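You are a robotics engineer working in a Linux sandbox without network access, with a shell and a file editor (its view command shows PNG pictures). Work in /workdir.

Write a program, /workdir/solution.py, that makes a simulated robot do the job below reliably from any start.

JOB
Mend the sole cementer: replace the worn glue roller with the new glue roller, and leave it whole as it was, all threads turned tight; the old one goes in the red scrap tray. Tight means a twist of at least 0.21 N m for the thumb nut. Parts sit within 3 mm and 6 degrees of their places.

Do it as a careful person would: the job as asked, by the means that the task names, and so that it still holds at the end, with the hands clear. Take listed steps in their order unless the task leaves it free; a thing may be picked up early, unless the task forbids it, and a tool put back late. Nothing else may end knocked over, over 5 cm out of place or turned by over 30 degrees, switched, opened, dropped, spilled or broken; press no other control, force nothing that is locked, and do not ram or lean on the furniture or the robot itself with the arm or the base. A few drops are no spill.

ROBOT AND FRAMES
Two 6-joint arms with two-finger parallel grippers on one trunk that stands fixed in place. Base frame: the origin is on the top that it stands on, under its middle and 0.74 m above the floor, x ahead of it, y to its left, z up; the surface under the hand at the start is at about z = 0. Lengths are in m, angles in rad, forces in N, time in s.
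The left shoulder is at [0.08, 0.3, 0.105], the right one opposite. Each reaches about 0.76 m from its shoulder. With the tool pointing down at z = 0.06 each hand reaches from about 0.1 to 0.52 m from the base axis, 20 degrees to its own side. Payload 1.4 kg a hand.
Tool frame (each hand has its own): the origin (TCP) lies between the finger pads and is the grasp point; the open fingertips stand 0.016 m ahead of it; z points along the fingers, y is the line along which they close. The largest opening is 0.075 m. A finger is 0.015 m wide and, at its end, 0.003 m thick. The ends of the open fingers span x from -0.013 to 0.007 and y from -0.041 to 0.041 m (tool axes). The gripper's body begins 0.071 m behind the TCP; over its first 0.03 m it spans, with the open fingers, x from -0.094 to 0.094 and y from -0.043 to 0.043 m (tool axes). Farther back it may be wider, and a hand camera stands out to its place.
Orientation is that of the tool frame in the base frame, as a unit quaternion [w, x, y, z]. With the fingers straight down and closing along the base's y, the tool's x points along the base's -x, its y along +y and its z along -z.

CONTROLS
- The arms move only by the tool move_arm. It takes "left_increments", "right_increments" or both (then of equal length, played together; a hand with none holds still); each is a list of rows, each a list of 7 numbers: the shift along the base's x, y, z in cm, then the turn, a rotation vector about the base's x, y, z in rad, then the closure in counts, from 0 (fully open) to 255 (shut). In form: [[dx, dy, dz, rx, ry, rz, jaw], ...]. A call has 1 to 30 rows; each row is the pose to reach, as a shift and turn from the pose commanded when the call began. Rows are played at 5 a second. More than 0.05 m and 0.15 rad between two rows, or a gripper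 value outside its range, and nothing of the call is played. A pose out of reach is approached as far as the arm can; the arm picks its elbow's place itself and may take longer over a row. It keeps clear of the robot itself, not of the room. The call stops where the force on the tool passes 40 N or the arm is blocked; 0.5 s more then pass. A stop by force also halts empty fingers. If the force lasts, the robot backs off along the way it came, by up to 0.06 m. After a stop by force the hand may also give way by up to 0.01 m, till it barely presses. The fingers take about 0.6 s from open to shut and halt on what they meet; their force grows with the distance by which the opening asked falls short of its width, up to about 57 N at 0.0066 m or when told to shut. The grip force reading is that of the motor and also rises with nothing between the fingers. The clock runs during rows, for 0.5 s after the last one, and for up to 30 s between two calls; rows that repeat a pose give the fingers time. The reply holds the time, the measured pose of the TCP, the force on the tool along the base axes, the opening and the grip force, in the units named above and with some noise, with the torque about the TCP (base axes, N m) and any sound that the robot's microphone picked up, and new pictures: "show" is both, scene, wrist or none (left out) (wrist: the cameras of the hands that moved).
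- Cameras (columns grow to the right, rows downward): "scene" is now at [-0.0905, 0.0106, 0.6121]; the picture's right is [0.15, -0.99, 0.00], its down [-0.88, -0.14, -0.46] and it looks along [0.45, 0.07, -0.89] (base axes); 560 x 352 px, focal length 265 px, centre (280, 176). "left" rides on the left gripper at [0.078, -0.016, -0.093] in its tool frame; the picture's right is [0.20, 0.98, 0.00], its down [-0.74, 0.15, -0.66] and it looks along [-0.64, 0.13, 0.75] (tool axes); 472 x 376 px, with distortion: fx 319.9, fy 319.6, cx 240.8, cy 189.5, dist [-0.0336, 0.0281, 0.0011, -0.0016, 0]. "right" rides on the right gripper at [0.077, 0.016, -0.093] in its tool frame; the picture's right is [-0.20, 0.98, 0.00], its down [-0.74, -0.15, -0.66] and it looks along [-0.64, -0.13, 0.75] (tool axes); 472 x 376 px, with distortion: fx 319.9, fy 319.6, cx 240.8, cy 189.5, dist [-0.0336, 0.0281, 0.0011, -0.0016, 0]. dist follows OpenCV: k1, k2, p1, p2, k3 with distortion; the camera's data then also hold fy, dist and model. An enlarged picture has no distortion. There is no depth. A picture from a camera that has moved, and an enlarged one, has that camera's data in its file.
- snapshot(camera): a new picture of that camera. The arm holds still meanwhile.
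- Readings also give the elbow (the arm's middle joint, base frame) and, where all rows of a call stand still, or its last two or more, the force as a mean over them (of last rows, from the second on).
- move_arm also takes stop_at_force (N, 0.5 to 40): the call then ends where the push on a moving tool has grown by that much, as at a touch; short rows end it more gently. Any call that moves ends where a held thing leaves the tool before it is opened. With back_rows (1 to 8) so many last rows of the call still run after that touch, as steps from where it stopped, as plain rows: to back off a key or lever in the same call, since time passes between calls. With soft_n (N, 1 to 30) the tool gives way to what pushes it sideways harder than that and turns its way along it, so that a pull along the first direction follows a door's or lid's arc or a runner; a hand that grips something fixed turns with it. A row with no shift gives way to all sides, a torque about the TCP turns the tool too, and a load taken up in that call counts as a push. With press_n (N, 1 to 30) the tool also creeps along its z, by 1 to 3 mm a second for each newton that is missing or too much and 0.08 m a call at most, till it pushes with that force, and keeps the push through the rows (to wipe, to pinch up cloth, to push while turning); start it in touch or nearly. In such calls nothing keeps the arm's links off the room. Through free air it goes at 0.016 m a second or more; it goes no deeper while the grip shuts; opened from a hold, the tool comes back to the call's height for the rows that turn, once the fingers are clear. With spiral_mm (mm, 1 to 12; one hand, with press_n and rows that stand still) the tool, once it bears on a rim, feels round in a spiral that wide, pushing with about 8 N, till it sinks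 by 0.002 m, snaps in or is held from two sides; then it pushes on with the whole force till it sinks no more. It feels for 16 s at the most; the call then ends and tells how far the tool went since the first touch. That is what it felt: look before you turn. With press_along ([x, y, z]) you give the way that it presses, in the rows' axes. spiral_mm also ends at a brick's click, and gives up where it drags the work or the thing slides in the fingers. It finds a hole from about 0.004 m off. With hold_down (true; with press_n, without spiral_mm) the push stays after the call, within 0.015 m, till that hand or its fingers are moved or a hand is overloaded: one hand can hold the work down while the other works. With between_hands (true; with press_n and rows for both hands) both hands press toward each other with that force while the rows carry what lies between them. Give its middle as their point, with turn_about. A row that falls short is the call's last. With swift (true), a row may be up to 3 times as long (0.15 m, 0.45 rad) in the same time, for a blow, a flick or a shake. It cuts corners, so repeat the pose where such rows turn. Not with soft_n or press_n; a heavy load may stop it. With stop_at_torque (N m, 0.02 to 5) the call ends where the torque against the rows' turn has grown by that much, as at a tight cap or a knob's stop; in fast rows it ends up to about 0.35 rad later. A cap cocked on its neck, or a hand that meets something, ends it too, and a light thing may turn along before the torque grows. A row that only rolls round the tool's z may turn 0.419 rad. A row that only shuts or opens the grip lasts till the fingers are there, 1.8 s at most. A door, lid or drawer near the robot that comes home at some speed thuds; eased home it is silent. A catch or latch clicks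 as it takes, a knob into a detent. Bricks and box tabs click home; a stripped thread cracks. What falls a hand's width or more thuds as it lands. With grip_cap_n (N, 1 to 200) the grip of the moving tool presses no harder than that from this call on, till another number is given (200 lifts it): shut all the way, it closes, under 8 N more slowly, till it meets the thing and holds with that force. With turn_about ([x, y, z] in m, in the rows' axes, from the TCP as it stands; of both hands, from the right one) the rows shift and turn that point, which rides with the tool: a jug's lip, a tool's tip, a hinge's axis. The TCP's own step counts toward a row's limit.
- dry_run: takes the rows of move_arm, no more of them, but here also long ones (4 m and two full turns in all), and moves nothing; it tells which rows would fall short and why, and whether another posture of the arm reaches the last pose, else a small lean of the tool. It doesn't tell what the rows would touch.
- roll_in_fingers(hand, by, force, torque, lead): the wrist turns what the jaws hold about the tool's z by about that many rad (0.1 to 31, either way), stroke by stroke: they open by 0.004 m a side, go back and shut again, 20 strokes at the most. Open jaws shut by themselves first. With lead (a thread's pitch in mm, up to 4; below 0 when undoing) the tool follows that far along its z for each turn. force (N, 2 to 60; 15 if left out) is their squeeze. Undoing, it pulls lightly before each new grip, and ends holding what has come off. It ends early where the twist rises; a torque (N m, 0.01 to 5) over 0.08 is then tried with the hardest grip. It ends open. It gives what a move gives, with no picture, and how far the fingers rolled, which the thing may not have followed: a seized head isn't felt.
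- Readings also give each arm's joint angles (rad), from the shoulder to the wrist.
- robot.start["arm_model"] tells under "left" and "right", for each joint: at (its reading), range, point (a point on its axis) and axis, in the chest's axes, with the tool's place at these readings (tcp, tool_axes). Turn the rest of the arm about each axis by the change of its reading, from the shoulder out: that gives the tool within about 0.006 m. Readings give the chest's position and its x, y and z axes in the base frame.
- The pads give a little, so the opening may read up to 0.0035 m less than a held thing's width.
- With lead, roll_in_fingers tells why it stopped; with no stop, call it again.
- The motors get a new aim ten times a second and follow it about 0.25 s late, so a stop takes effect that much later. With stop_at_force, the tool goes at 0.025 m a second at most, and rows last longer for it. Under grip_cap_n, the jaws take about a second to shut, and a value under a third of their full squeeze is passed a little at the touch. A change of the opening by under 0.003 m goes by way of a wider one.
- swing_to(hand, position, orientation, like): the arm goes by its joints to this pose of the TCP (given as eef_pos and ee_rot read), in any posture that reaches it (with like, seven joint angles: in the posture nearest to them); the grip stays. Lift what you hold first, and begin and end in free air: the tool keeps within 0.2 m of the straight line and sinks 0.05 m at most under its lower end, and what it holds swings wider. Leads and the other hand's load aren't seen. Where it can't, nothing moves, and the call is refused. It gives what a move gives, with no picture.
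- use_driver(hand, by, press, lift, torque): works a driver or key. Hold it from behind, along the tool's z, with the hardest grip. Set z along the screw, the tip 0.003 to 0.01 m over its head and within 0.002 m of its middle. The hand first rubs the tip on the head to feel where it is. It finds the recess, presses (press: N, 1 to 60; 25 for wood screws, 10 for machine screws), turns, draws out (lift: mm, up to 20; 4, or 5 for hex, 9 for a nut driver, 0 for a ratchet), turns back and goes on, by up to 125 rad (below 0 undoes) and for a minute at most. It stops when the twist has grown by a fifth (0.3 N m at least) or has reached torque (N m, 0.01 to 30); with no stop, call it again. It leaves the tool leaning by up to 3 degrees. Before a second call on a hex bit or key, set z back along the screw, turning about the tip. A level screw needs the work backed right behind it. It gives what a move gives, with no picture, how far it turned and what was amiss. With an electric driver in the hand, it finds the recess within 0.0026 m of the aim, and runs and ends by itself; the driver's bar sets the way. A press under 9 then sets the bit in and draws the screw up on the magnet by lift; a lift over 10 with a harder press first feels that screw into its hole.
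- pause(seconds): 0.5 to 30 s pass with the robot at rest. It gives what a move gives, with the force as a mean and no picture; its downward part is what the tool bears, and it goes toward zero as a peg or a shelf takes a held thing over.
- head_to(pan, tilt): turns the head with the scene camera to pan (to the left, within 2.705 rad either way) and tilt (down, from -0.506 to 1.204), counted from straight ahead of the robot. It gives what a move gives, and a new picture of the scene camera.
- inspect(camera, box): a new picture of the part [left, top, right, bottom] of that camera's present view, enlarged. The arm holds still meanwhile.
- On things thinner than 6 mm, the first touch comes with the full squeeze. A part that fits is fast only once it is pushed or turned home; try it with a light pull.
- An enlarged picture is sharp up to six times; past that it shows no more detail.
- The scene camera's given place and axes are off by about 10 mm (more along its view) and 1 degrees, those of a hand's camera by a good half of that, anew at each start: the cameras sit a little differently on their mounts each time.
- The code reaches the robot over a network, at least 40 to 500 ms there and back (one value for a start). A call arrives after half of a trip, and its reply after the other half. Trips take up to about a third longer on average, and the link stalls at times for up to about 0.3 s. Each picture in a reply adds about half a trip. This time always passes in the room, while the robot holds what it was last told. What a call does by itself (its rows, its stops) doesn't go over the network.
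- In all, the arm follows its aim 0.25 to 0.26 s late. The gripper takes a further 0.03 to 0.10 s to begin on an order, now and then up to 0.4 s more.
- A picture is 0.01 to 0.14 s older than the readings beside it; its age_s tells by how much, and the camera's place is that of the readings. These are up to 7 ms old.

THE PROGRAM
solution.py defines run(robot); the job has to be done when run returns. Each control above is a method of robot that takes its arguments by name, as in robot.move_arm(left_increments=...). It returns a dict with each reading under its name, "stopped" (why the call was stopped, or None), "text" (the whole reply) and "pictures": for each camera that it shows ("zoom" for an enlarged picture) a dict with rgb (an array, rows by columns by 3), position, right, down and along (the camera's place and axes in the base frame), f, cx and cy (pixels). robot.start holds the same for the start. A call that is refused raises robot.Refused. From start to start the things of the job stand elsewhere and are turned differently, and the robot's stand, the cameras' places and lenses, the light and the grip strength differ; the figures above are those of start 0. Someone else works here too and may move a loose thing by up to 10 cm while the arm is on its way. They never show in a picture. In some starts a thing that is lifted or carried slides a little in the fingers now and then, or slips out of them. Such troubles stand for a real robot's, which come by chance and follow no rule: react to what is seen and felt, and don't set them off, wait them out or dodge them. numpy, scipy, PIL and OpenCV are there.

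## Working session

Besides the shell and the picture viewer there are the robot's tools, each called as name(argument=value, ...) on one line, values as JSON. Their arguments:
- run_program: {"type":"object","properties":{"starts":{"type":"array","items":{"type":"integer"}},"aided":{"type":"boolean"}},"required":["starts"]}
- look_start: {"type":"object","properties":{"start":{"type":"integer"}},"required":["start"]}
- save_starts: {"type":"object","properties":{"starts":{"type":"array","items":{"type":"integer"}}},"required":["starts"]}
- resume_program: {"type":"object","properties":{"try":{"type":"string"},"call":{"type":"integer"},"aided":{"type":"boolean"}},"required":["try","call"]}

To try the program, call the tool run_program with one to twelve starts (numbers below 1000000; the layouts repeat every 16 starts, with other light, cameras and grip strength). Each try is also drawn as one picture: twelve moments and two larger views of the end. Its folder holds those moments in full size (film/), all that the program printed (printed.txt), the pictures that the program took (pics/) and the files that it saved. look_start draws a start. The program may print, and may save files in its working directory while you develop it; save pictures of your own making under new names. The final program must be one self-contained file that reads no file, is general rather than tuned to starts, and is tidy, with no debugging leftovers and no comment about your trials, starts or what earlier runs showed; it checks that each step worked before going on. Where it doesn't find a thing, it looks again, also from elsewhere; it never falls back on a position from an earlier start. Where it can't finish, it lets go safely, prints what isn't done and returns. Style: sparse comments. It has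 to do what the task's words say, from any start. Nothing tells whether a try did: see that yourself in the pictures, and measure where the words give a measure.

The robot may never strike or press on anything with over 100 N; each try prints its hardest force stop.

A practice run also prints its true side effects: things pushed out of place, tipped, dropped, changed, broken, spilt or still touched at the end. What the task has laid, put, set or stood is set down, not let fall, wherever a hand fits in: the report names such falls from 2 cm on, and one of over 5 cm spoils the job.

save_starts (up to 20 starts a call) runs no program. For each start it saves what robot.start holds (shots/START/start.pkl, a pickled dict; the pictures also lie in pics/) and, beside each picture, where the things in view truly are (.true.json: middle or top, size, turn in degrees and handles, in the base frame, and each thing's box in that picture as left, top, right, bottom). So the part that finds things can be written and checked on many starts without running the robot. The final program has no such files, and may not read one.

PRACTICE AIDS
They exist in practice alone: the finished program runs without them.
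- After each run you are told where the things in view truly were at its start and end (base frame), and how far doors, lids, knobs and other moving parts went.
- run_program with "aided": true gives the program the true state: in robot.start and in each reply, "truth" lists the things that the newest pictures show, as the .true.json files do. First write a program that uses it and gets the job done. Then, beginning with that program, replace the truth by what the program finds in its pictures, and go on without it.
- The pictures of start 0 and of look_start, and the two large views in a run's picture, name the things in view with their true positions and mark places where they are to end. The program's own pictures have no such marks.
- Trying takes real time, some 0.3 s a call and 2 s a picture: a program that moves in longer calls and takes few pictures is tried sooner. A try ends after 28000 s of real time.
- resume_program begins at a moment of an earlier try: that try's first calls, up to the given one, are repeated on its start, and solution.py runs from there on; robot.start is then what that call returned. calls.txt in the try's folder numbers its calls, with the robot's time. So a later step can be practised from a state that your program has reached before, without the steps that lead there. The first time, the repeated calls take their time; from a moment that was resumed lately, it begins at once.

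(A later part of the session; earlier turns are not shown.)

View /workdir/tmp/a.png

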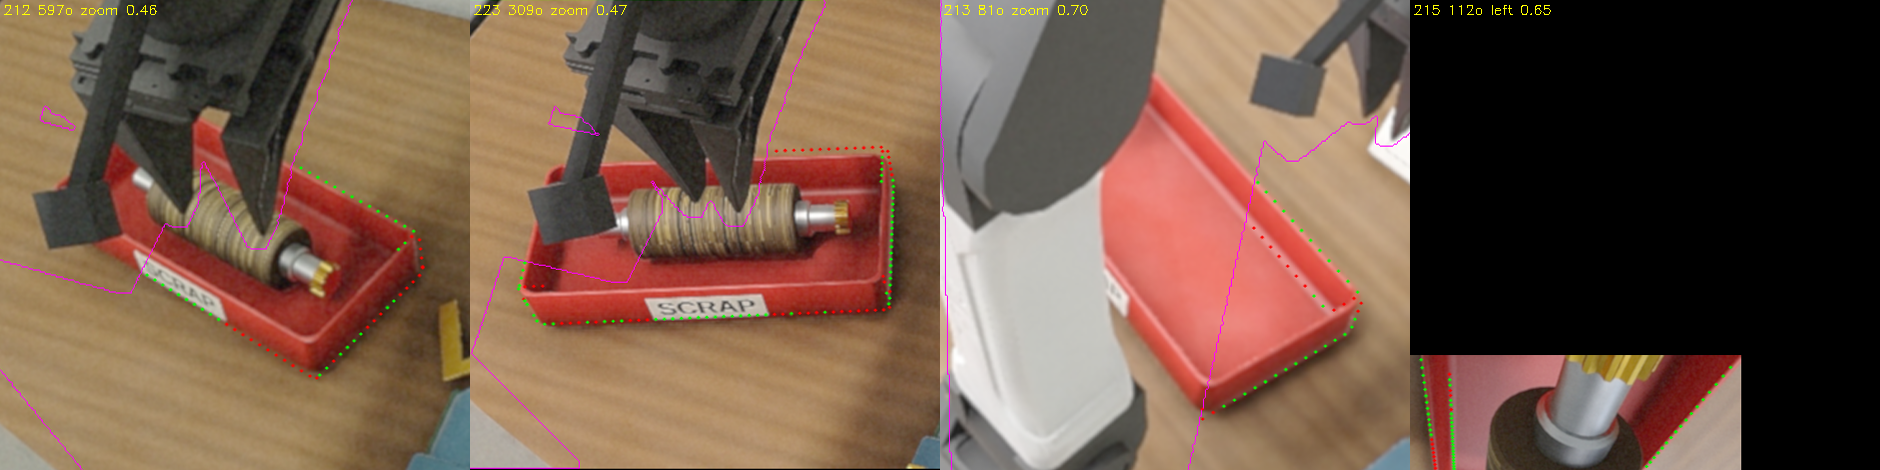

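```bash
cd /workdir && ls && wc -l src/*.py solution.py && cat strip.py && cat build.sh
```

```text
__pycache__
base0.py
build.sh
crop.py
dev.py
devfoot.py
drop.py
errs.py
exp.py
fake.py
kin.py
lg.sh
mont.py
pics
rd.py
res.py
resume.py
runs
shots
show.py
solution.py
src
start0
story.py
strip.py
sub.py
t1.py
t10.py
t11.py
t12.py
t13.py
t14.py
t15.py
t16.py
t17.py
t18.py
t19.py
t2.py
t20.py
t21.py
t22.py
t23.py
t24.py
t25.py
t26.py
t27.py
t28.py
t29.py
t3.py
t30.py
t4.py
t5.py
t6.py
t7.py
t8.py
t9.py
tmp
zoom.py
   248 src/a_geom.py
   247 src/b_model.py
   226 src/c_vision.py
   219 src/d_arm.py
   290 src/e_world.py
   528 src/f_job.py
  1732 solution.py
  3490 total
# src -> clean solution.py
import glob,re,ast
s=''.join(open(f).read() for f in sorted(glob.glob('src/*.py')))
s=re.sub(r'        for view in views:\n +note\(.*\n','',s)
s=re.sub(r'^ +(note|say|check)\(.*\n','',s,flags=re.M)
s=re.sub(r'staged\(self, (range\(\d+\))\)',r'\1',s)
s=re.sub(r'\n+(# -----)',r'\n\n\n\1',s)
ast.parse(s); assert not re.search(r'\b(note|say|check|mmdeg|staged)\(',s)
open('solution.py','w').write(s); L=s.split('\n'); print(len(L),'lines; long:',[i+1 for i,l in enumerate(L) if len(l)>120])
#!/bin/bash
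cd /workdir; cat src/*.py $1 devfoot.py > solution.py; python3 -m py_compile solution.py
```

```bash
cd /workdir && cat src/a_geom.py src/b_model.py
```

```text
"""Replace the glue roller of the sole cementer.

Solid models of the machine and its parts are fitted to the edges in the
pictures. That gives where the parts are, how they sit in the fingers and how
far the arms' readings are off.
"""
from collections import Counter, namedtuple
from contextlib import suppress
from functools import lru_cache
from itertools import product

import cv2
import numpy as np
from scipy.linalg import block_diag, eigvalsh
from scipy.ndimage import maximum_filter1d
from scipy.spatial.distance import cdist
from scipy.spatial.transform import Rotation

MM = 1e-3
DEG = np.pi / 180
X, Y, Z = np.eye(3)
SIDES = (1, -1)
CUBE = np.array(list(product(SIDES, repeat=3)))
GAMMA = 2.2
RNG = np.random.default_rng(0)


class Trouble(Exception):
    """A step did not work out."""


# ---------------------------------------------------------------- poses

def turn(vector):
    return Rotation.from_rotvec(vector).as_matrix()


def rotvec(matrix):
    return Rotation.from_matrix(matrix).as_rotvec()


def angle(a, b):
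    return np.arctan2(norm(np.cross(a, b)), a @ b)


def swing(a, b, short=0.0):
    """The least turn that takes one direction to another, or stops short of it by an angle."""
    return turn(unit(np.cross(a, b) + 1e-7 * X) * max(angle(a, b) - short, 0))


def pose(position=(0, 0, 0), rotation=np.eye(3)):
    T = np.eye(4)
    T[:3, :3], T[:3, 3] = rotation, position
    return T


def inv(T):
    return pose(-T[:3, :3].T @ T[:3, 3], T[:3, :3].T)


def apply(T, points):
    return np.asarray(points) @ T[:3, :3].T + T[:3, 3]


def shifted(T, shift):
    return pose(T[:3, 3] + shift, T[:3, :3])


def spun(T, vector):
    return T @ pose(rotation=turn(vector))


def nudged(T, step):
    """T shifted and turned about its own origin, along the outer axes."""
    return pose(T[:3, 3] + step[:3], turn(step[3:]) @ T[:3, :3])


def gap(A, B):
    """The step that nudges B to A."""
    return np.r_[A[:3, 3] - B[:3, 3], rotvec(A[:3, :3] @ B[:3, :3].T)]


def between(A, B, pace, arc):
    step = gap(B, A)
    count = int(max(norm(step[:3]) / pace, norm(step[3:]) / arc)) + 1
    return [nudged(A, step * k / count) for k in range(1, count + 1)]


def norm(v):
    return np.linalg.norm(v, axis=-1)


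def unit(v):
    return v / (norm(v)[..., None] + 1e-12)


def spread(mm, degrees):
    return np.r_[np.ones(3) * mm * MM, np.ones(3) * degrees * DEG]


def yaw_of(T):
    return np.arctan2(T[1, 0] - T[0, 1], T[0, 0] + T[1, 1])


# ---------------------------------------------------------------- solids

class Box:
    """A box given by its spans in mm."""

    def __init__(self, colour, x, y, z, bevel=0.0, traced=True):
        spans = np.sort([x, y, z]) * MM
        self.colour, self.bevel, self.traced = colour, bevel * MM, traced
        self.centre, self.half = spans.mean(1), np.ptp(spans, axis=1) / 2

    def hit(self, eye, rays):
        rays = np.where(abs(rays) < 1e-9, 1e-9, rays)
        middle, reach = (self.centre - eye) / rays, abs((self.half - 0.3 * self.bevel) / rays)
        near, far = (middle - reach).max(1), (middle + reach).min(1)
        normals = -np.eye(3)[(middle - reach).argmax(1)] * np.sign(rays)
        return np.where((near < far) & (near > 0), near, np.inf), normals

    def edges(self, eye, pitch):
        """Yield points, tangents and outward directions of the edges that face the eye."""
        for axis in range(3):
            along, a, b = np.roll(np.eye(3), -axis, axis=0)
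            for m, n in ((a, b), (a, -b), (-a, b), (-a, -b)):
                middle = self.centre + (m + n) * self.half
                facing = int((eye - middle) @ m > 0) + int((eye - middle) @ n > 0)
                if facing == 0 or (facing == 2 and self.bevel):
                    continue
                out = unit(np.cross(along, eye - middle))
                out = out if out @ (m + n) > 0 else -out
                middle = middle + self.bevel * (out - m - n)
                yield middle + np.outer(stations(self.half[axis] - self.bevel, pitch), along), along, out

    def corners(self):
        return self.centre + self.half * CUBE

    def surface(self, pitch):
        return self.centre + self.half * shell(self.half, pitch)


class Rod:
    """A cylinder along one axis, in mm: its span on that axis and its place on the other two."""

    def __init__(self, colour, axis, span, radius, at=(0, 0), traced=True):
        self.colour, self.radius, self.traced = colour, radius * MM, traced
        self.along, self.a, self.b = np.roll(np.eye(3), -axis, axis=0)
        self.centre = np.insert(np.array(at, float), axis, np.mean(span)) * MM
        self.half = np.ptp(span) / 2 * MM

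    def hit(self, eye, rays):
        eye = eye - self.centre
        height, climb = eye @ self.along, rays @ self.along
        flat_eye, flat = eye - height * self.along, rays - np.outer(climb, self.along)
        climb = np.where(abs(climb) < 1e-9, 1e-9, climb)
        a, b = (flat ** 2).sum(1) + 1e-12, flat @ flat_eye
        square = b * b - a * (flat_eye @ flat_eye - self.radius ** 2)
        root = np.sqrt(np.maximum(square, 0))
        side, cap = (-b - root) / a, -height / climb - abs(self.half / climb)
        near, far = np.maximum(side, cap), np.minimum((-b + root) / a, cap + 2 * abs(self.half / climb))
        normals = np.where((side > cap)[:, None], unit(flat_eye + flat * side[:, None]),
                           -np.outer(np.sign(climb), self.along))
        return np.where((square > 0) & (near < far) & (near > 0), near, np.inf), normals

    def ring(self, count):
        angles = np.arange(count) * 2 * np.pi / count
        return np.outer(np.cos(angles), self.a) + np.outer(np.sin(angles), self.b)

    def edges(self, eye, pitch):
        radial = self.ring(max(10, int(2 * np.pi * self.radius / pitch)))
        for cap in (self.along, -self.along):
            points = self.centre + cap * self.half + radial * self.radius
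            seen = ((eye - points) @ cap > 0) | (((eye - points) * radial).sum(1) > 0)
            yield points[seen], np.cross(self.along, radial[seen]), radial[seen] + cap
        flat = (eye - self.centre) * (1 - self.along)
        if norm(flat) > self.radius and self.half > pitch / 2:
            cos = self.radius / norm(flat)
            for sin in np.sqrt(1 - cos * cos) * np.array([1, -1]):
                out = cos * unit(flat) + sin * np.cross(self.along, unit(flat))
                line = np.outer(stations(self.half, pitch), self.along)
                yield self.centre + out * self.radius + line, self.along, out

    def corners(self):
        rim = self.centre + self.ring(16) * self.radius
        return np.r_[rim + self.along * self.half, rim - self.along * self.half]

    def surface(self, pitch):
        half = np.where(self.along, self.half, self.radius)
        grid = shell(half, pitch)
        flat = grid * (1 - self.along)
        return self.centre + half * (grid * self.along + unit(flat) * abs(flat).max(1, keepdims=True))


class Outline:
    """A bare silhouette in mm, which hides nothing."""

    traced = True

    def __init__(self, colour, points):
        self.colour, self.points = colour, np.array(points) * MM
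        self.centre = (self.points[0] + self.points[-1] + self.points[len(points) // 2]) / 3

    def hit(self, eye, rays):
        return np.full(len(rays), np.inf), rays

    def edges(self, eye, pitch):
        first = self.points[0]
        sense = np.sign(np.cross(self.points[1] - first, eye - first) @ (first - self.centre))
        for a, b in zip(self.points, self.points[1:]):
            line = np.outer(stations(norm(b - a) / 2, pitch / 2), unit(b - a))
            yield (a + b) / 2 + line, unit(b - a), sense * unit(np.cross(b - a, eye - a))


def stations(half, pitch):
    count = max(1, int(2 * half / pitch))
    return ((np.arange(count) + 0.5) / count * 2 - 1) * half


def shell(half, pitch):
    """A grid on the faces of the unit cube, as fine as a box of these half sizes needs."""
    grid = np.stack(np.meshgrid(*(np.linspace(-1, 1, int(2 * h / pitch) + 2) for h in half)), -1).reshape(-1, 3)
    return grid[abs(grid).max(1) == 1]


class Relief:
    """The height of some parts over the table, grown sideways by a margin."""

    CELL, CORNER, SIZE = 0.002, (-0.3, -0.7), np.array([550, 700])

    def __init__(self, parts, margin=CELL):
        heights = np.zeros(self.SIZE, np.float32)
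        for part in parts:
            points = apply(part.T, part.surface)
            np.maximum.at(heights, self.cells(points), points[:, 2].astype(np.float32))
        size = 2 * round(margin / self.CELL) + 1
        self.heights = cv2.dilate(heights, cv2.getStructuringElement(cv2.MORPH_ELLIPSE, (size, size)))

    def cells(self, points):
        index = np.clip(np.rint((points[..., :2] - self.CORNER) / self.CELL), 0, self.SIZE - 1).astype(int)
        return index[..., 0], index[..., 1]

    def under(self, points):
        return self.heights[self.cells(points)]

    def headroom(self, points):
        return (points[..., 2] - self.under(points)).min(-1)


# ---------------------------------------------------------------- the things, in mm

COLOURS = dict(wood=(140, 98, 58), green=(62, 112, 82), plate=(190, 187, 182), black=(38, 37, 36),
               steel=(135, 130, 125), brass=(130, 82, 18), blue=(58, 92, 118), orange=(225, 95, 28),
               worn=(105, 85, 55), beech=(165, 120, 70), red=(180, 40, 32), paper=(200, 190, 172), hole=(6, 6, 6))

# The machine's origin is on the table under the rollers' middle; y runs along them to the motor.
FRAME = [Box("green", (-60, 135), (-105, 145), (0, 12), bevel=2.5),
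         Box("plate", (-57, -39), (-50, 50), (12, 12.3)),
         Box("blue", (15.5, 56), (89, 136), (12, 58.7), bevel=3),
         Rod("blue", 0, (56, 111), 20, (113.3, 36.3)),
         Box("steel", (-34, 34), (-58, 58), (12, 25), bevel=3, traced=False),
         *[Rod("steel", 2, (12, 14.5), 4.6, (x, y)) for x in (-48.8, 124) for y in (-93.7, 133.8)],
         *[Box("green", (i * 12.5, i * 36), (j * 60, j * 72), (12, 118)) for i in SIDES for j in SIDES],
         *[Box("green", (i * 8.5, i * 12.5), (j * 60, j * 72), (12, 64)) for i in SIDES for j in SIDES],
         *[Box("green", (-8.5, 8.5), (j * 60, j * 72), (12, 44)) for j in SIDES],
         *[Rod("plate", 2, (118, 136.6), 3.9, (24 * j, 66 * j)) for j in SIDES]]
PLATE = [Box("plate", (-36, 36), (-82, 82), (-14, -6)), Box("black", (-7, 7), (-25, 25), (-8, 14), bevel=3)]
NUT = [Rod("black", 2, (-2.5, 7.5), 14.8), Rod("black", 2, (-7.5, -2.5), 9), Rod("hole", 2, (-7.6, 7.6), 4.3)]
BLOCK = [Box("brass", (-26, 26), (-31, -25.3), (-30, -11.3)),
         Box("brass", (-11.6, 11.6), (-25.3, -11), (-30, -8.3)),
         Box("brass", (-16.8, 16.8), (-11, -7.8), (-30, -13.3)),
         Box("brass", (-1.5, 1.5), (-7.8, 18.5), (-30, -20.5)),
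         Box("brass", (-1.5, 1.5), (18.5, 31), (-30, 30))]
PRESSURE_ROLLER = [Rod("plate", 1, (-50, 50), 17), Rod("plate", 1, (-58, 58), 15), Rod("plate", 1, (-75, 75), 12),
                   *[Rod("black", 1, (j * y, j * (y + 1)), r) for j in SIDES for y, r in ((50, 15.1), (58, 12.1))],
                   *[Rod("worn", 1, (j * 75, j * 75.1), 12) for j in SIDES]]
TRAY = [Box("red", (-52, 52), (-107, 107), (0, 4), traced=False),
        *[Box("red", (i * 52, i * 55), (-110, 110), (0, 35), bevel=1) for i in SIDES],
        *[Box("red", (-55, 55), (j * 107, j * 110), (0, 35), bevel=1) for j in SIDES]]
CRADLE = [Box("beech", (-24, 24), (-85, 85), (0, 8), traced=False),
          *[Box("beech", (-13, 13), (j * 64, j * 69), (5, 22), traced=False) for j in SIDES],
          *[Box("beech", (i * 13, i * 20), (j * 60, j * 71), (5, 37), traced=False) for i in SIDES for j in SIDES]]
LEAFLET = [Box("paper", (-163, 140), (-210, 210), (-1, 0)), Box("green", (-133, -66), (-190, -103), (0, 0.3))]
STAND = [Rod("black", 2, (0, 95), 52),
         *[Box("black", (24, 96), (j * 200, j * 400), (0, 12)) for j in SIDES],
         *[Rod("black", 2, (0, 160), 50, (60, j * 300)) for j in SIDES]]


def glue_roller(colour):
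    return [Rod(colour, 1, (-50, 50), 22), Rod("steel", 1, (-58.5, 58.5), 11), Rod("steel", 1, (-75, 75), 8),
            Rod("brass", 1, (75, 83), 10.3)]


# A finger's silhouette as the hand camera sees it, in tool axes with y from the pad outward.
FINGER = np.array([(-52.8, 2.0, -37), (-34.3, 1.0, -15), (-20.8, 0.2, 1), (-12.4, -0.1, 9), (-5.5, -0.4, 15),
                   (5.6, -0.7, 14.7), (5.6, 1.0, 14.7), (6.5, 2.0, 13), (5.0, 4.7, 5), (5.0, 6.3, -5),
                   (5.4, 7.8, -13), (5.2, 11.4, -21), (5.2, 17.2, -35)])


def fingers(width, points=FINGER):
    return [(points + [0, width / 2 / MM, 0]) * [1, side, 1] for side in SIDES]


def hand(width, hollow=True):
    """Boxes round the fingers, the gripper's body and the camera; width in mm."""
    boxes = [Box("black", (-98, 9), (-max(width / 2 + 30, 45), max(width / 2 + 30, 45)), (-150, -60)),
             Box("black", (60, 95), (-32, 32), (-122, -82))]
    levels = [16, 13, 9, 5, 0, -6, -13, -21, -29, -37, -45, -52, -56, -60]
    for front, back in zip(levels, levels[1:]):
        length = np.interp(back, (-60, -52, -37, -15, 1, 9, 16), (98, 75, 53, 34, 21, 13, 5))
        thick = np.interp(back, (-60, -35, -13, 5, 16), (28, 17.5, 8, 4.7, 2))
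        boxes += [Box("black", (-length, 7), (j * width / 2 * hollow, j * (width / 2 + thick)), (front, back))
                  for j in SIDES]
    return boxes


@lru_cache(maxsize=None)
def hand_surface(width, hollow=True):
    return np.vstack([box.surface(0.006) for box in hand(width, hollow)])


@lru_cache(maxsize=None)
def hand_corners(width):
    return np.vstack([box.corners() for box in hand(width)])


def hand_down(heading, lean):
    """Tool axes with the camera facing along heading and the fingers leaning that way too."""
    return turn(Z * heading) @ turn(-Y * lean) @ np.diag([-1.0, 1.0, -1.0])


# The tool's pose in a part's frame, the part's thickness between the pads and their opening round it in mm.
Grip = namedtuple("Grip", "tool width opening")


class Thing:
    """Something on the bench, at the pose T once it has been found."""

    axis = None         # the axis that it is round about
    twofold = False     # whether it looks the same after a half turn
    lies = (-Z,)        # its directions that can point down at rest, by their distance from upright
    wobble = 1.5        # by how many degrees it may be off these
    riders = ()         # the parts that sit in it when it is looked for

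    def __init__(self, name, shape, marks=(), **traits):
        """marks are its patches of colour: name, middle and size in mm."""
        self.name, self.shape, self.marks = name, shape, marks
        self.corners = np.vstack([solid.corners() for solid in shape])
        self.surface = np.vstack([solid.surface(0.003) for solid in shape])
        self.sample = RNG.permutation(self.surface)[:300]
        self.T = self.last = None
        self.seated = False
        self.tries = []
        vars(self).update(traits)

    def attitudes(self):
        """Its directions that may point down, each with a weight."""
        return [(0.93 if rank else 1.0, down) for rank, down in enumerate(self.lies)]

    def credit(self, T):
        """The weight of a pose: less for each time that the thing could not be taken from there."""
        misses = [norm(apply(self.aligned(T, S) - S, self.corners)).max() < 0.012 for S in self.tries]
        return 0.9 ** sum(misses)

    def bodies(self, T):
        return [(self.shape, T)] + [(shape, T @ seat) for shape, seat in self.riders]

    def lose(self):
        self.T, self.last, self.seated = None, self.last if self.T is None else self.T, False

    def foot(self):
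        return apply(self.T, self.corners)[:, 2].min()

    def resting(self, T, floor=0.0):
        return shifted(T, Z * (floor - apply(T, self.corners)[:, 2].min()))

    def aligned(self, T, like):
        """T spun about the thing's own axis to come nearest to another pose."""
        if self.axis is None:
            return T
        return pose(T[:3, 3], swing(like[:3, :3] @ self.axis, T[:3, :3] @ self.axis) @ like[:3, :3])

    def way_round(self, T, view):
        """T or its reverse, for a thing whose ends can only be told apart by colour."""
        return T

    def spins(self, T):
        if self.axis is None:
            return [T]
        return [spun(T, self.axis * degrees * DEG) for degrees in sorted(range(-165, 181, 15), key=abs)]


class Part(Thing):
    """A part that an arm takes from its seat in the machine's frame to a spot beside it, and back."""

    pinches = ()        # where it can be held: point, closing direction and thickness; the usual one first
    pad = (-4, 0, 8)    # the point of the tool that goes there
    lean = 20           # of the hand in the usual grip, in degrees
    gates = ()          # heights above its seat at which it enters something narrow
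    creep = 3           # by how many mm it is taken to shift in the fingers
    weight, wobble = 0.0, 5

    def __init__(self, name, shape, marks, arm, seat, spot, side=None):
        super().__init__(name, shape, marks)
        self.arm, self.seat, self.spot = arm, seat, np.array(spot) * MM
        self.centroid = np.mean([solid.centre for solid in shape[:3]], axis=0)
        self.usual = self.grip(self.pinches[0], side or arm.side, self.lean)
        self.held = self.gripped = None
        self.handled = 0

    @property
    def whim(self):
        """How much to vary the way that it is handled, once that has been done often."""
        return 0.3 * np.clip(self.handled - 3, 0, 5)

    def attitudes(self):
        axes = [X] if self.axis is not None else [X, Y]
        return super().attitudes() + [(0.9, turn(axis * side * degrees * DEG) @ -Z)
                                      for degrees, axis, side in product((17, 34, 51, 68), axes, SIDES)]

    def grip(self, pinch, side, lean, spare=18):
        point, across, width = pinch
        R = swing(X, across) @ hand_down(-side * np.pi / 2, lean * DEG)
        return Grip(pose((point - R @ self.pad) * MM, R), width, min(width + spare, 75))

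    def grips(self, spare):
        return [self.grip(*choice, spare) for choice in product(self.pinches, SIDES, range(-180, 180, 4))]

    def judge(self, misfit):
        self.seated = norm(misfit[:3]) < 0.0025 and norm(misfit[3:]) < 4.5 * DEG


class Nut(Part):
    axis, lies = Z, (-Z, Y, -Y, Z)
    pinches = [((0, 0, z), X, 29.5) for z in (1, 3, -2)]
    pad, lean, gates, creep = (0, 0, 11), 10, (0.011,), 1
    PITCH, THREAD = 1.25 * MM, 7.5 * MM
    slack, tight, wrench = 0.0, False, None

    def __init__(self, arm, spot):
        seat = pose((0.024 * arm.side, 0.066 * arm.side, 0.1335))
        super().__init__("thumb nut", NUT, [("black", (0, 0, 2), 28)], arm, seat, spot)

    def judge(self, misfit):
        """A nut counts as seated anywhere on its stud; slack is how far up."""
        self.seated = norm(misfit[:2]) < 0.003 and -0.003 < misfit[2] < 0.009 and norm(misfit[3:]) < 10 * DEG
        self.slack = np.clip(misfit[2], 0, self.THREAD)
        self.tight = self.tight and self.seated and self.slack < 0.0025


class Plate(Part):
    twofold = True
    pinches = [((0, y, 4), X, 14) for y in (0, 14, -14)]
    pad, lean, gates, weight = (-3, 0, 10), 10, (0.019,), 2.0

    def __init__(self, arm, spot):
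        super().__init__("bridge plate", PLATE, [("plate", (0, 0, -8), 100)], arm, pose(Z * 0.132), spot)


class Block(Part):
    lies = unit(np.array([-Z, -Y, (0, -0.64, 0.77), (0.92, 0.4, 0), (-0.92, 0.4, 0)]))
    pinches = [*[((0, 25, z), X, 3) for z in (13, 24, -8)], *[((0, y, -17), X, 52) for y in (-16, -28)],
               *[((x, -19.4, -14), Y, 23) for x in (17, -17)], *[((x, -17, -19), Z, 22) for x in (12, -12)]]
    pad, gates, weight = (-3, 0, 3), (0.054,), 1.2

    def __init__(self, arm, spot):
        seat = pose((0, 0.084 * arm.side, 0.094), np.diag([arm.side, arm.side, 1]))
        super().__init__("gap block", BLOCK, [("brass", (0, -18, -17), 35)], arm, seat, spot, side=1)


class PressureRoller(Part):
    axis, twofold = Y, True
    pinches = [((0, y, 0), X, 34) for y in (0, 15, -15, 30, -30)]
    gates, weight = (0.028,), 4.3

    def __init__(self, arm, spot):
        super().__init__("pressure roller", PRESSURE_ROLLER, [("steel", (0, 0, 0), 60)], arm, pose(Z * 0.098), spot)


class GlueRoller(Part):
    axis = Y
    pinches = [((0, y, 0), X, 44) for y in (0, 15, -15, 30, -30)]
    gates, weight = (0.074, 0.020), 3.9

    def __init__(self, state, arm, spot):
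        marks = dict(new=[("orange", (0, 0, 0), 68)],
                     worn=[("brass", (0, 79, 0), 14), ("steel", (0, -63, 0), 19), ("steel", (0, 63, 0), 19)])
        shape = glue_roller("orange" if state == "new" else "worn")
        super().__init__(f"{state} glue roller", shape, marks[state], arm, pose(Z * 0.052), spot)


    def way_round(self, T, view):
        brass, gear = view.mask("brass"), self.shape[-1].surface(0.003)
        here, there = (view.lookup(brass, view.project(apply(T, gear * (1, side, 1)))).mean() for side in SIDES)
        return spun(T, Z * np.pi) if there > here + 0.15 else T
```

```bash
cd /workdir && cat src/c_vision.py src/d_arm.py
```

```text
# ---------------------------------------------------------------- pictures

def tint(rgb):
    """Brightness and two hue channels, nearly independent of the exposure in their differences."""
    rgb = np.asarray(rgb, np.float32) + 12
    total = rgb.sum(-1)
    r, g, b = np.moveaxis(rgb, -1, 0) / total
    return np.stack([0.3 * np.log(total), 1.8 * (r - g), 0.8 * (r + g - 2 * b)], -1)


class View:
    """An undistorted picture with the pose of its camera."""

    def __init__(self, picture):
        self.f = picture["f"]
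        self.centre = np.array([picture["cx"], picture["cy"]]) - 0.5
        rgb = np.ascontiguousarray(picture["rgb"], np.uint8)
        self.size = np.array(rgb.shape[1::-1])
        if picture.get("dist") is not None:
            lens, plain = (np.array([[self.f, 0, self.centre[0]], [0, fy, self.centre[1]], [0, 0, 1]])
                           for fy in (picture["fy"], self.f))
            maps = cv2.initUndistortRectifyMap(lens, np.array(picture["dist"], float), None, plain,
                                               rgb.shape[1::-1], cv2.CV_32FC1)
            rgb = cv2.remap(rgb, *maps, cv2.INTER_CUBIC, borderMode=cv2.BORDER_REPLICATE)
        self.rgb = 255 * cv2.GaussianBlur((rgb.astype(np.float32) / 255) ** GAMMA, (0, 0), 0.7) ** (1 / GAMMA)
        self.tint = tint(cv2.GaussianBlur(self.rgb, (0, 0), 0.7))
        axes = np.column_stack([picture[k] for k in ("right", "down", "along")])
        self.read = pose(picture["position"], turn(rotvec(axes)))
        self.T = self.read
        self.hidden = np.zeros(rgb.shape[:2], np.uint8)

    @property
    def eye(self):
        return self.T[:3, 3]

    def project(self, points):
        local = apply(inv(self.T), points)
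        return local[..., :2] / np.maximum(local[..., 2:], 0.01) * self.f + self.centre

    def rays(self, pixels):
        flat = (np.atleast_2d(pixels) - self.centre) / self.f
        return unit(np.c_[flat, np.ones(len(flat))]) @ self.T[:3, :3].T

    def on_plane(self, pixels, height):
        rays = self.rays(pixels)
        return self.eye + rays * ((height - self.eye[2]) / np.minimum(rays[:, 2:], -1e-3))

    def shows(self, pixels):
        inside = ((pixels > 4) & (pixels < self.size - 5)).all(-1)
        return inside & (self.lookup(self.hidden, pixels) == 0)

    def lookup(self, image, pixels):
        index = np.clip(np.rint(pixels), 0, self.size - 1).astype(int)
        return image[index[..., 1], index[..., 0]]

    def mask(self, colour):
        r, g, b = np.moveaxis(self.rgb + 5, -1, 0)
        grey = (r < 1.4 * b) & (g < 1.12 * r) & (b < 1.3 * r)
        level = np.median(r)
        masks = dict(green=(g > 1.25 * r) & (g > 1.1 * b), red=(r > 2.4 * g) & (g < 1.5 * b),
                     orange=(r > 1.85 * g) & (g > 1.7 * b), brass=(g > 2.6 * b) & (r < 2.2 * g),
                     black=grey & (r < 0.6 * level), plate=grey & (r > 0.8 * level), steel=grey & (r > 0.6 * level))
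        return masks[colour] & (1 - self.hidden)

    def cover(self, clouds, grow=0):
        """A mask of the convex hulls of some clouds of points, grown by so many pixels."""
        mask = np.zeros_like(self.hidden)
        for points in clouds:
            cv2.fillConvexPoly(mask, cv2.convexHull(np.clip(self.project(points), -2e4, 2e4).astype(np.int32)), 1)
        return cv2.dilate(mask, np.ones((2 * grow + 1, 2 * grow + 1)))


def cast(view, pixels, bodies):
    """Depth, normal, tint and solid number of what each pixel should show."""
    rays = view.rays(pixels)
    depth = np.full(len(rays), 9.0)
    normals = np.tile(Z, (len(rays), 1))
    tints = np.tile(tint(COLOURS["wood"]), (len(rays), 1))
    which = np.full(len(rays), -1)
    solids = [(solid, T) for shape, T in bodies for solid in shape]
    for number, (solid, T) in enumerate(solids):
        near, normal = solid.hit((view.eye - T[:3, 3]) @ T[:3, :3], rays @ T[:3, :3])
        front = near < depth
        if front.any():
            depth[front], normals[front] = near[front], normal[front] @ T[:3, :3].T
            tints[front], which[front] = tint(COLOURS[solid.colour]), number
    return depth, normals, tints, which


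class Trace:
    """The edges of some bodies that a view should show, with the step in tint expected across each."""

    def __init__(self, view, bodies, others=(), pitch=6):
        self.view = view
        rows = [np.zeros((0, 10))]
        solids = [(solid, T) for shape, T in bodies for solid in shape]
        for number, (solid, T) in enumerate(solids):
            if solid.traced:
                R = T[:3, :3]
                eye = (view.eye - T[:3, 3]) @ R
                for points, along, out in solid.edges(eye, pitch * norm(eye - solid.centre) / view.f):
                    ones = np.ones((len(points), 1))
                    rows.append(np.hstack([apply(T, points), ones * along @ R.T, ones * out @ R.T, ones * number]))
        rows = np.vstack(rows)
        rows = rows[view.shows(view.project(rows[:, :3]))]
        points, number = rows[:, :3], rows[:, 9].astype(int)
        pixels = view.project(points)
        across = unit(view.project(points + 1e-4 * rows[:, 3:6]) - pixels)[:, ::-1] * [1, -1]
        outward = ((view.project(points + 1e-4 * rows[:, 6:9]) - pixels) * across).sum(1)
        across *= np.where(outward < 0, -1, 1)[:, None]
        sides = cast(view, np.r_[pixels - 1.5 * across, pixels + 1.5 * across], [*bodies, *others])
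        depth, normals, tints, which = (np.array(np.split(values, 2)) for values in sides)
        distance = norm(points - view.eye)
        slack = 0.002 + 8 * distance / view.f
        step = tints[1] - tint([COLOURS[solid.colour] for solid, _ in solids])[number]
        bare = np.array([isinstance(solid, Outline) for solid, _ in solids])[number]
        flush = (norm(step) < 0.01) & ((normals[0] * normals[1]).sum(1) > 0.9)
        keep = (bare | (which[0] == number)) & ((depth[1] > distance - slack) | (which[1] == number)) & ~flush
        self.points, self.pixels, self.across = points[keep], pixels[keep], across[keep]
        self.step, self.solid = unit(step[keep]).astype(np.float32), number[keep]
        crowd = np.maximum(1 - cdist(self.pixels, self.pixels) / pitch, 0).sum(1)
        self.weight = np.clip(0.4 + 2 * norm(step[keep]), 0, 1) / crowd

    def flow(self, frame):
        """How the pixels move when the bodies shift along and turn about the axes of a frame."""
        R, local = frame[:3, :3], apply(inv(frame), self.points)
        moves = [R @ axis for axis in np.eye(3)] + [np.cross(axis, local) @ R.T for axis in np.eye(3)]
        return np.stack([self.view.project(self.points + 1e-5 * move) - self.pixels for move in moves], -1) / 1e-5

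    @staticmethod
    def response(change, step):
        return np.maximum((change * step).sum(-1), 0.4 * norm(change))

    def scores(self, frame, motions, reach):
        some = RNG.permutation(len(self.points))[:260]
        pixels = self.pixels[some] + np.moveaxis(self.flow(frame)[some] @ motions.T, -1, 0)
        outer, inner = (self.view.lookup(self.view.tint, pixels + side * reach * self.across[some]) for side in (1, -1))
        strength = self.response(outer - inner, self.step[some])
        return (strength / (strength + 0.12)) @ self.weight[some]

    def measure(self, reach):
        """Offset in pixels of the nearest fitting edge in the picture, and how clear it is."""
        if not len(self.points):
            return np.zeros(0), np.zeros(0)
        offsets = np.arange(-reach - 3, reach + 4)
        line = self.pixels[:, None] + offsets[:, None] * self.across[:, None]
        along = self.across[:, None, ::-1] * [1, -1]
        profile = sum(cv2.remap(self.view.rgb, (line + k * along).astype(np.float32), None, cv2.INTER_LINEAR,
                                borderMode=cv2.BORDER_REPLICATE) for k in (-1.5, 0, 1.5)) / 3
        light = 255 * (profile / 255) ** GAMMA
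        slope = norm(light[:, 2:] - light[:, :-2])
        tints = tint(profile)
        strength = self.response(tints[:, 4:] - tints[:, :-4], self.step[:, None])
        before, here, after = slope[:, :-2], slope[:, 1:-1], slope[:, 2:]
        exact = offsets[2:-2] + np.clip(0.5 * (after - before) / (2 * here - before - after + 1e-6), -0.5, 0.5)
        clear = strength ** 2 / (strength ** 2 + 0.05 ** 2) * ((here >= before) & (here > after))
        best = (clear * np.sqrt(strength) * np.exp(-(exact / reach) ** 2)).argmax(1)
        rows = np.arange(len(best))
        return exact[rows, best], clear[rows, best]


class Fit:
    """The rigid motion of some bodies that lays their edges on those in the views.

    doubt (spreads or a covariance) tells how far they may shift along and turn about the axes of frame.
    size is how much edge should show, match the share that does, overall and in its weakest direction.
    """

    def __init__(self, views, bodies, frame, doubt, others=()):
        self.views, self.bodies, self.frame, self.others = views, bodies, frame, others
        self.prior = np.linalg.inv(doubt if doubt.ndim == 2 else np.diag(doubt ** 2))
        results = [self.refine(start) for start in self.search()]
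        _, self.step, self.covariance, self.match, self.size = max(results, key=lambda result: result[0])
        self.motion = self.motion_of(self.step)

    def motion_of(self, step):
        return self.frame @ pose(step[:3], turn(step[3:])) @ inv(self.frame)

    def traces(self, step):
        bodies = [(shape, self.motion_of(step) @ T) for shape, T in self.bodies]
        return [Trace(view, bodies, self.others) for view in self.views], self.frame @ pose(step[:3])

    def search(self):
        """A few distinct good guesses, from random tries at ever finer scales."""
        elite = np.zeros((1, 6))
        for stage, reach in enumerate((8, 5, 3, 2)):
            traces, frame = self.traces(elite[0])
            traces = [trace for trace in traces if len(trace.points)]
            if not traces:
                return elite[:1]
            flow = np.vstack([np.einsum("ni,nik->nk", trace.across, trace.flow(frame)) for trace in traces])
            metric = flow.T @ flow / len(flow)
            scatter = np.linalg.inv(self.prior + (stage > 0) * 5 * metric / reach ** 2)
            tries = RNG.standard_normal((1000 if stage else 2500, 6)) @ np.linalg.cholesky(scatter).T
            tries = np.r_[elite, tries + elite[RNG.integers(len(elite), size=len(tries))]]
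            score = sum(trace.scores(frame, tries - elite[0], reach) for trace in traces)
            score = score / score.max() - 0.004 * (tries @ self.prior * tries).sum(1)
            elite = tries[np.argsort(-score)[:25]]
        starts = []
        for step in [*elite, np.zeros(6)]:
            apart = all((step - other) @ metric @ (step - other) > 9 for other in starts)
            if apart and (len(starts) < 2 or not step.any()):
                starts.append(step)
        return starts

    def refine(self, step):
        prior = self.prior
        for reach in (8, 5, 3, 3):
            traces, frame = self.traces(step)
            flow = np.vstack([np.einsum("ni,nik->nk", trace.across, trace.flow(frame)) for trace in traces])
            offset, clear = np.hstack([trace.measure(reach) for trace in traces])
            weight = np.hstack([trace.weight for trace in traces])
            change = np.zeros(6)
            for width in np.geomspace(reach * 0.7, reach * 0.3, 6):
                trust = weight * clear / (1 + ((offset - flow @ change) / width) ** 2) ** 2
                information = flow.T @ (flow * trust[:, None]) / 4 + prior
                change = np.linalg.solve(information, flow.T @ (trust * offset) / 4 - prior @ step)
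            step = step + change
        found, size = weight * clear * (abs(offset - flow @ change) < 1.5), weight.sum()
        across = np.vstack([trace.across for trace in traces])
        weakest = eigvalsh(across.T * found @ across + np.eye(2) / 2, across.T * weight @ across + 2 * np.eye(2))[0]
        match = (found.sum() / (size + 3) + weakest) / 2
        merit = match * size / (size + 10) - 0.004 * step @ prior @ step
        return merit, step, np.linalg.inv(information), match, size


# ---------------------------------------------------------------- arms

class Link:
    """The robot's controls, with the newest readings."""

    def __init__(self, robot):
        self.robot = robot
        self.readings = dict(robot.start)

    def call(self, name, **arguments):
        try:
            reply = getattr(self.robot, name)(**arguments)
        except self.robot.Refused as refusal:
            raise Trouble(f"{name} was refused: {refusal}") from refusal
        self.readings.update(reply)
        return reply


class Arm:
    """One arm, driven in world poses by way of what its camera has shown about its readings."""

    STICTION = np.array([0.28, 0.47, 0.47, 0.35, 0.35, 0.33]) * DEG
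    STIFFNESS = np.array([80, 80, 80, 10, 10, 10])
    OPEN = 0.075

    def __init__(self, link, name):
        self.link, self.name, self.side = link, name, 1 if name == "left" else -1
        model = link.readings["arm_model"][name]
        self.used = norm(np.array(model["axis"])) > 0.5
        self.axes, self.points, self.zero, self.limits = (np.array(model[key], float)[self.used]
                                                          for key in ("axis", "point", "at", "range"))
        self.chest = pose(link.readings["chest position"])
        self.shoulder = apply(self.chest, self.points[0])
        self.flange = pose(model["tcp"], turn(rotvec(np.array(model["tool_axes"]).T)))
        self.q = self.aim = self.solve(self.read_pose(), self.zero)
        self.bias = np.zeros(6)
        self.play = np.zeros(6)
        self.travel = np.zeros(6)
        self.opening = self.OPEN
        self.sightings = []
        self.mount = None
        self.load, self.load_width = None, 0

    def reading(self, key):
        return np.array(self.link.readings[f"{self.name}_{key}"], float)

    def read_pose(self):
        return pose(self.reading("eef_pos"), Rotation.from_quat(np.roll(self.reading("ee_rot"), -1)).as_matrix())

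    @property
    def width(self):
        return float(self.reading("width"))

    @property
    def T(self):
        return nudged(self.forward(self.q)[0], self.error(self.q))

    def forward(self, q):
        T, axes, points = self.chest, [], []
        for axis, point, R in zip(unit(self.axes), self.points, turn(unit(self.axes) * (q - self.zero)[:, None])):
            axes.append(T[:3, :3] @ axis)
            points.append(apply(T, point))
            T = T @ pose(point - R @ point, R)
        T = T @ self.flange
        return T, np.c_[np.cross(axes, T[:3, 3] - points), axes].T

    def solve(self, T, q):
        for _ in range(30):
            here, J = self.forward(q)
            step = np.linalg.solve(J.T @ J + 1e-5 * np.eye(6), J.T @ gap(T, here))
            q = q + step / max(1, 2 * abs(step).max())
            if abs(step).max() < 1e-4:
                break
        return q

    def joints_for(self, T, q):
        for _ in range(3):
            q = self.solve(nudged(T, -self.error(q)), q)
        return q

    def reaches(self, T, margin=0.04):
        q = self.joints_for(T, self.zero)
        inside = (q > self.limits[:, 0] + margin) & (q < self.limits[:, 1] - margin)
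        return inside.all() and norm(gap(T, nudged(self.forward(q)[0], self.error(q)))) < 0.01

    def serves(self, point):
        """Whether a point is far enough from where the other arm rests."""
        return point[1] * self.side > -0.18

    def sweep(self, goal):
        """Poses from here to a goal as the joints would go, at an evenly changing height."""
        start, end = self.T, self.joints_for(goal, self.zero)
        count = int(max(abs(end - self.q).max() / 0.12, norm(gap(goal, start)[:3]) / 0.02)) + 2
        way = [nudged(self.forward(q)[0], self.error(q)) for q in np.linspace(self.q, end, count)]
        return [shifted(T, Z * (z - T[2, 3])) for T, z in zip(way, np.linspace(start[2, 3], goal[2, 3], count))]

    def tipped(self, T, angle):
        """T with the fingers leaning farther away from the shoulder, which lets the arm reach higher."""
        return nudged(T, np.r_[0, 0, 0, unit(np.cross(T[:3, 3] - self.shoulder, Z)) * angle])

    def limbs(self):
        """Clouds of points round the arm's links and its hand."""
        T = self.T
        joints = [self.shoulder, self.reading("elbow"), *apply(T, [(-0.045, 0, -0.25), (-0.045, 0, -0.19)])]
        ball = np.r_[unit(CUBE), np.eye(3), -np.eye(3)] * 0.06
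        return [*(np.r_[a + ball, b + ball] for a, b in zip(joints, joints[1:])),
                *(apply(T, box.corners()) for box in hand(self.width / MM))]

    def bearing(self, point):
        return np.arctan2(*(point - self.shoulder)[1::-1])

    # The error of the readings is a Gaussian process: fixed offsets of the joints, the base and the
    # camera, a part that drifts with posture, the gears' play, and a part that any motion renews.

    def state(self, q):
        T, J = self.forward(q)
        base = np.c_[np.r_[X, 0, 0, 0] * 0.01, np.r_[Y, 0, 0, 0] * 0.01, np.r_[Z, 0, 0, 0] * 0.001]
        tool = np.kron(np.eye(2), T[:3, :3]) * spread(0.7, 0.4)
        fixed = np.c_[J * 2.2 * DEG, J * self.play * 0.2 * DEG, base, tool]
        return q, self.travel + abs(q - self.q), J, fixed

    @staticmethod
    def kernel(these, those):
        (qa, ta, Ja, Fa), (qb, tb, Jb, Fb) = (map(np.array, zip(*states)) for states in (these, those))
        drift = (0.35 * DEG) ** 2 * np.exp(-0.5 * (((qa[:, None] - qb) * [1, 4, 3, 3, 2, 0.7]) ** 2).sum(-1))
        fresh = (0.15 * DEG) ** 2 * np.exp(-abs(ta[:, None] - tb) / (3 * DEG))
        blocks = np.einsum("aij,abj,bkj->aibk", Ja, drift[..., None] + fresh, Jb)
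        return blocks.reshape(6 * len(qa), -1) + np.vstack(Fa) @ np.vstack(Fb).T

    def error(self, q):
        if not self.sightings:
            return np.zeros(6)
        return self.kernel([self.state(q)], self.states) @ self.weights

    def doubt(self):
        now = [self.state(self.q)]
        if not self.sightings:
            return self.kernel(now, now)
        cross = self.kernel(now, self.states)
        return self.kernel(now, now) - cross @ self.inverse @ cross.T

    def learn(self, T, covariance):
        noise = covariance + np.diag(spread(0.15, 0.06) ** 2)
        self.sightings.append((self.state(self.q), gap(T, self.forward(self.q)[0]), noise))
        del self.sightings[8:-40]
        self.states, errors, noises = zip(*self.sightings)
        self.inverse = np.linalg.inv(self.kernel(self.states, self.states) + block_diag(*noises))
        self.weights = self.inverse @ np.concatenate(errors)

    def sag(self, q):
        """How far the joints give under the load."""
        if not self.load:
            return np.zeros(6)
        T, J = self.forward(q)
        lever = T[:3, :3] @ apply(self.load.held, self.load.centroid)
        return self.load.weight * J.T @ np.r_[Z, np.cross(lever, Z)] / self.STIFFNESS

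    @property
    def lead(self):
        return self.aim - self.q - self.bias - self.sag(self.q)

    def follow(self, path, **options):
        """Play world poses as rows. Each joint is led by as much as its friction holds it back."""
        q, lead, aims = self.q, np.clip(self.lead, -self.STICTION, self.STICTION), []
        for T in path:
            goal = self.joints_for(T, q)
            q, lead = goal, np.clip(lead + 3 * (goal - q), -self.STICTION, self.STICTION)
            aims.append(q + lead + self.bias + self.sag(q))
        return self.drive(aims, **options)

    def drive(self, aims, opening=None, touch=False, **options):
        """Send joint aims. Unless the hand may touch something, what they miss is learnt as a bias."""
        if opening is not None:
            self.opening = opening
        jaw = float(np.clip(255 * (1 - self.opening / self.OPEN), 0, 255))
        poses = [self.forward(self.aim)[0]]
        for aim in aims:
            poses += between(poses[-1], self.forward(aim)[0], 0.048, 0.4 if options.get("swift") else 0.145)
        rows = [[*map(float, gap(T, poses[0]) * [100, 100, 100, 1, 1, 1]), jaw] for T in poses[1:]]
        reply = self.link.call("move_arm", **{f"{self.name}_increments": rows}, **options)
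        q = self.solve(self.read_pose(), self.reading("joint angles")[self.used])
        self.travel = self.travel + abs(q - self.q)
        self.play = np.clip(self.play + (q - self.q) / (0.25 * DEG), -1, 1)
        self.q, self.aim = q, aims[-1]
        if reply["stopped"] or "out of reach" in reply["text"]:
            self.aim = q
        elif not touch:
            self.bias = self.bias + 0.6 * (self.lead - np.clip(self.lead, -self.STICTION, self.STICTION))
        if self.load and self.width < 0.6 * self.load_width:
            self.load.T = self.T @ self.load.held
            self.load.lose()
            name, self.load = self.load.name, None
            raise Trouble(f"the {name} slipped out of the fingers")
        return reply

    def move(self, *goals, pace=0.03, **options):
        path = [self.T]
        for goal in goals:
            path += between(path[-1], goal, pace, 0.13)
        for stretch in np.array_split(path[1:], (len(path) + 25) // 27):
            reply = self.follow(stretch, **options)
            if reply["stopped"]:
                raise Trouble(f"the {self.name} arm was stopped: {reply['stopped']}")
        return reply

    def settle(self, goal, points=((0, 0, 0),), within=1.0 * MM, tries=4):
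        """Creep until these points of the tool are at their places."""
        bias = self.bias
        for _ in range(tries):
            if norm((apply(goal, points) - apply(self.T, points)) * [1, 1, 0.6]).max() < within:
                break
            self.follow([goal])
            self.bias = np.clip(self.bias, bias - 0.5 * DEG, bias + 0.5 * DEG)

    def grip(self, opening):
        """Let the joints go slack where they are, then move the fingers."""
        return self.drive([self.q + self.bias] * 2, opening, touch=True)
```

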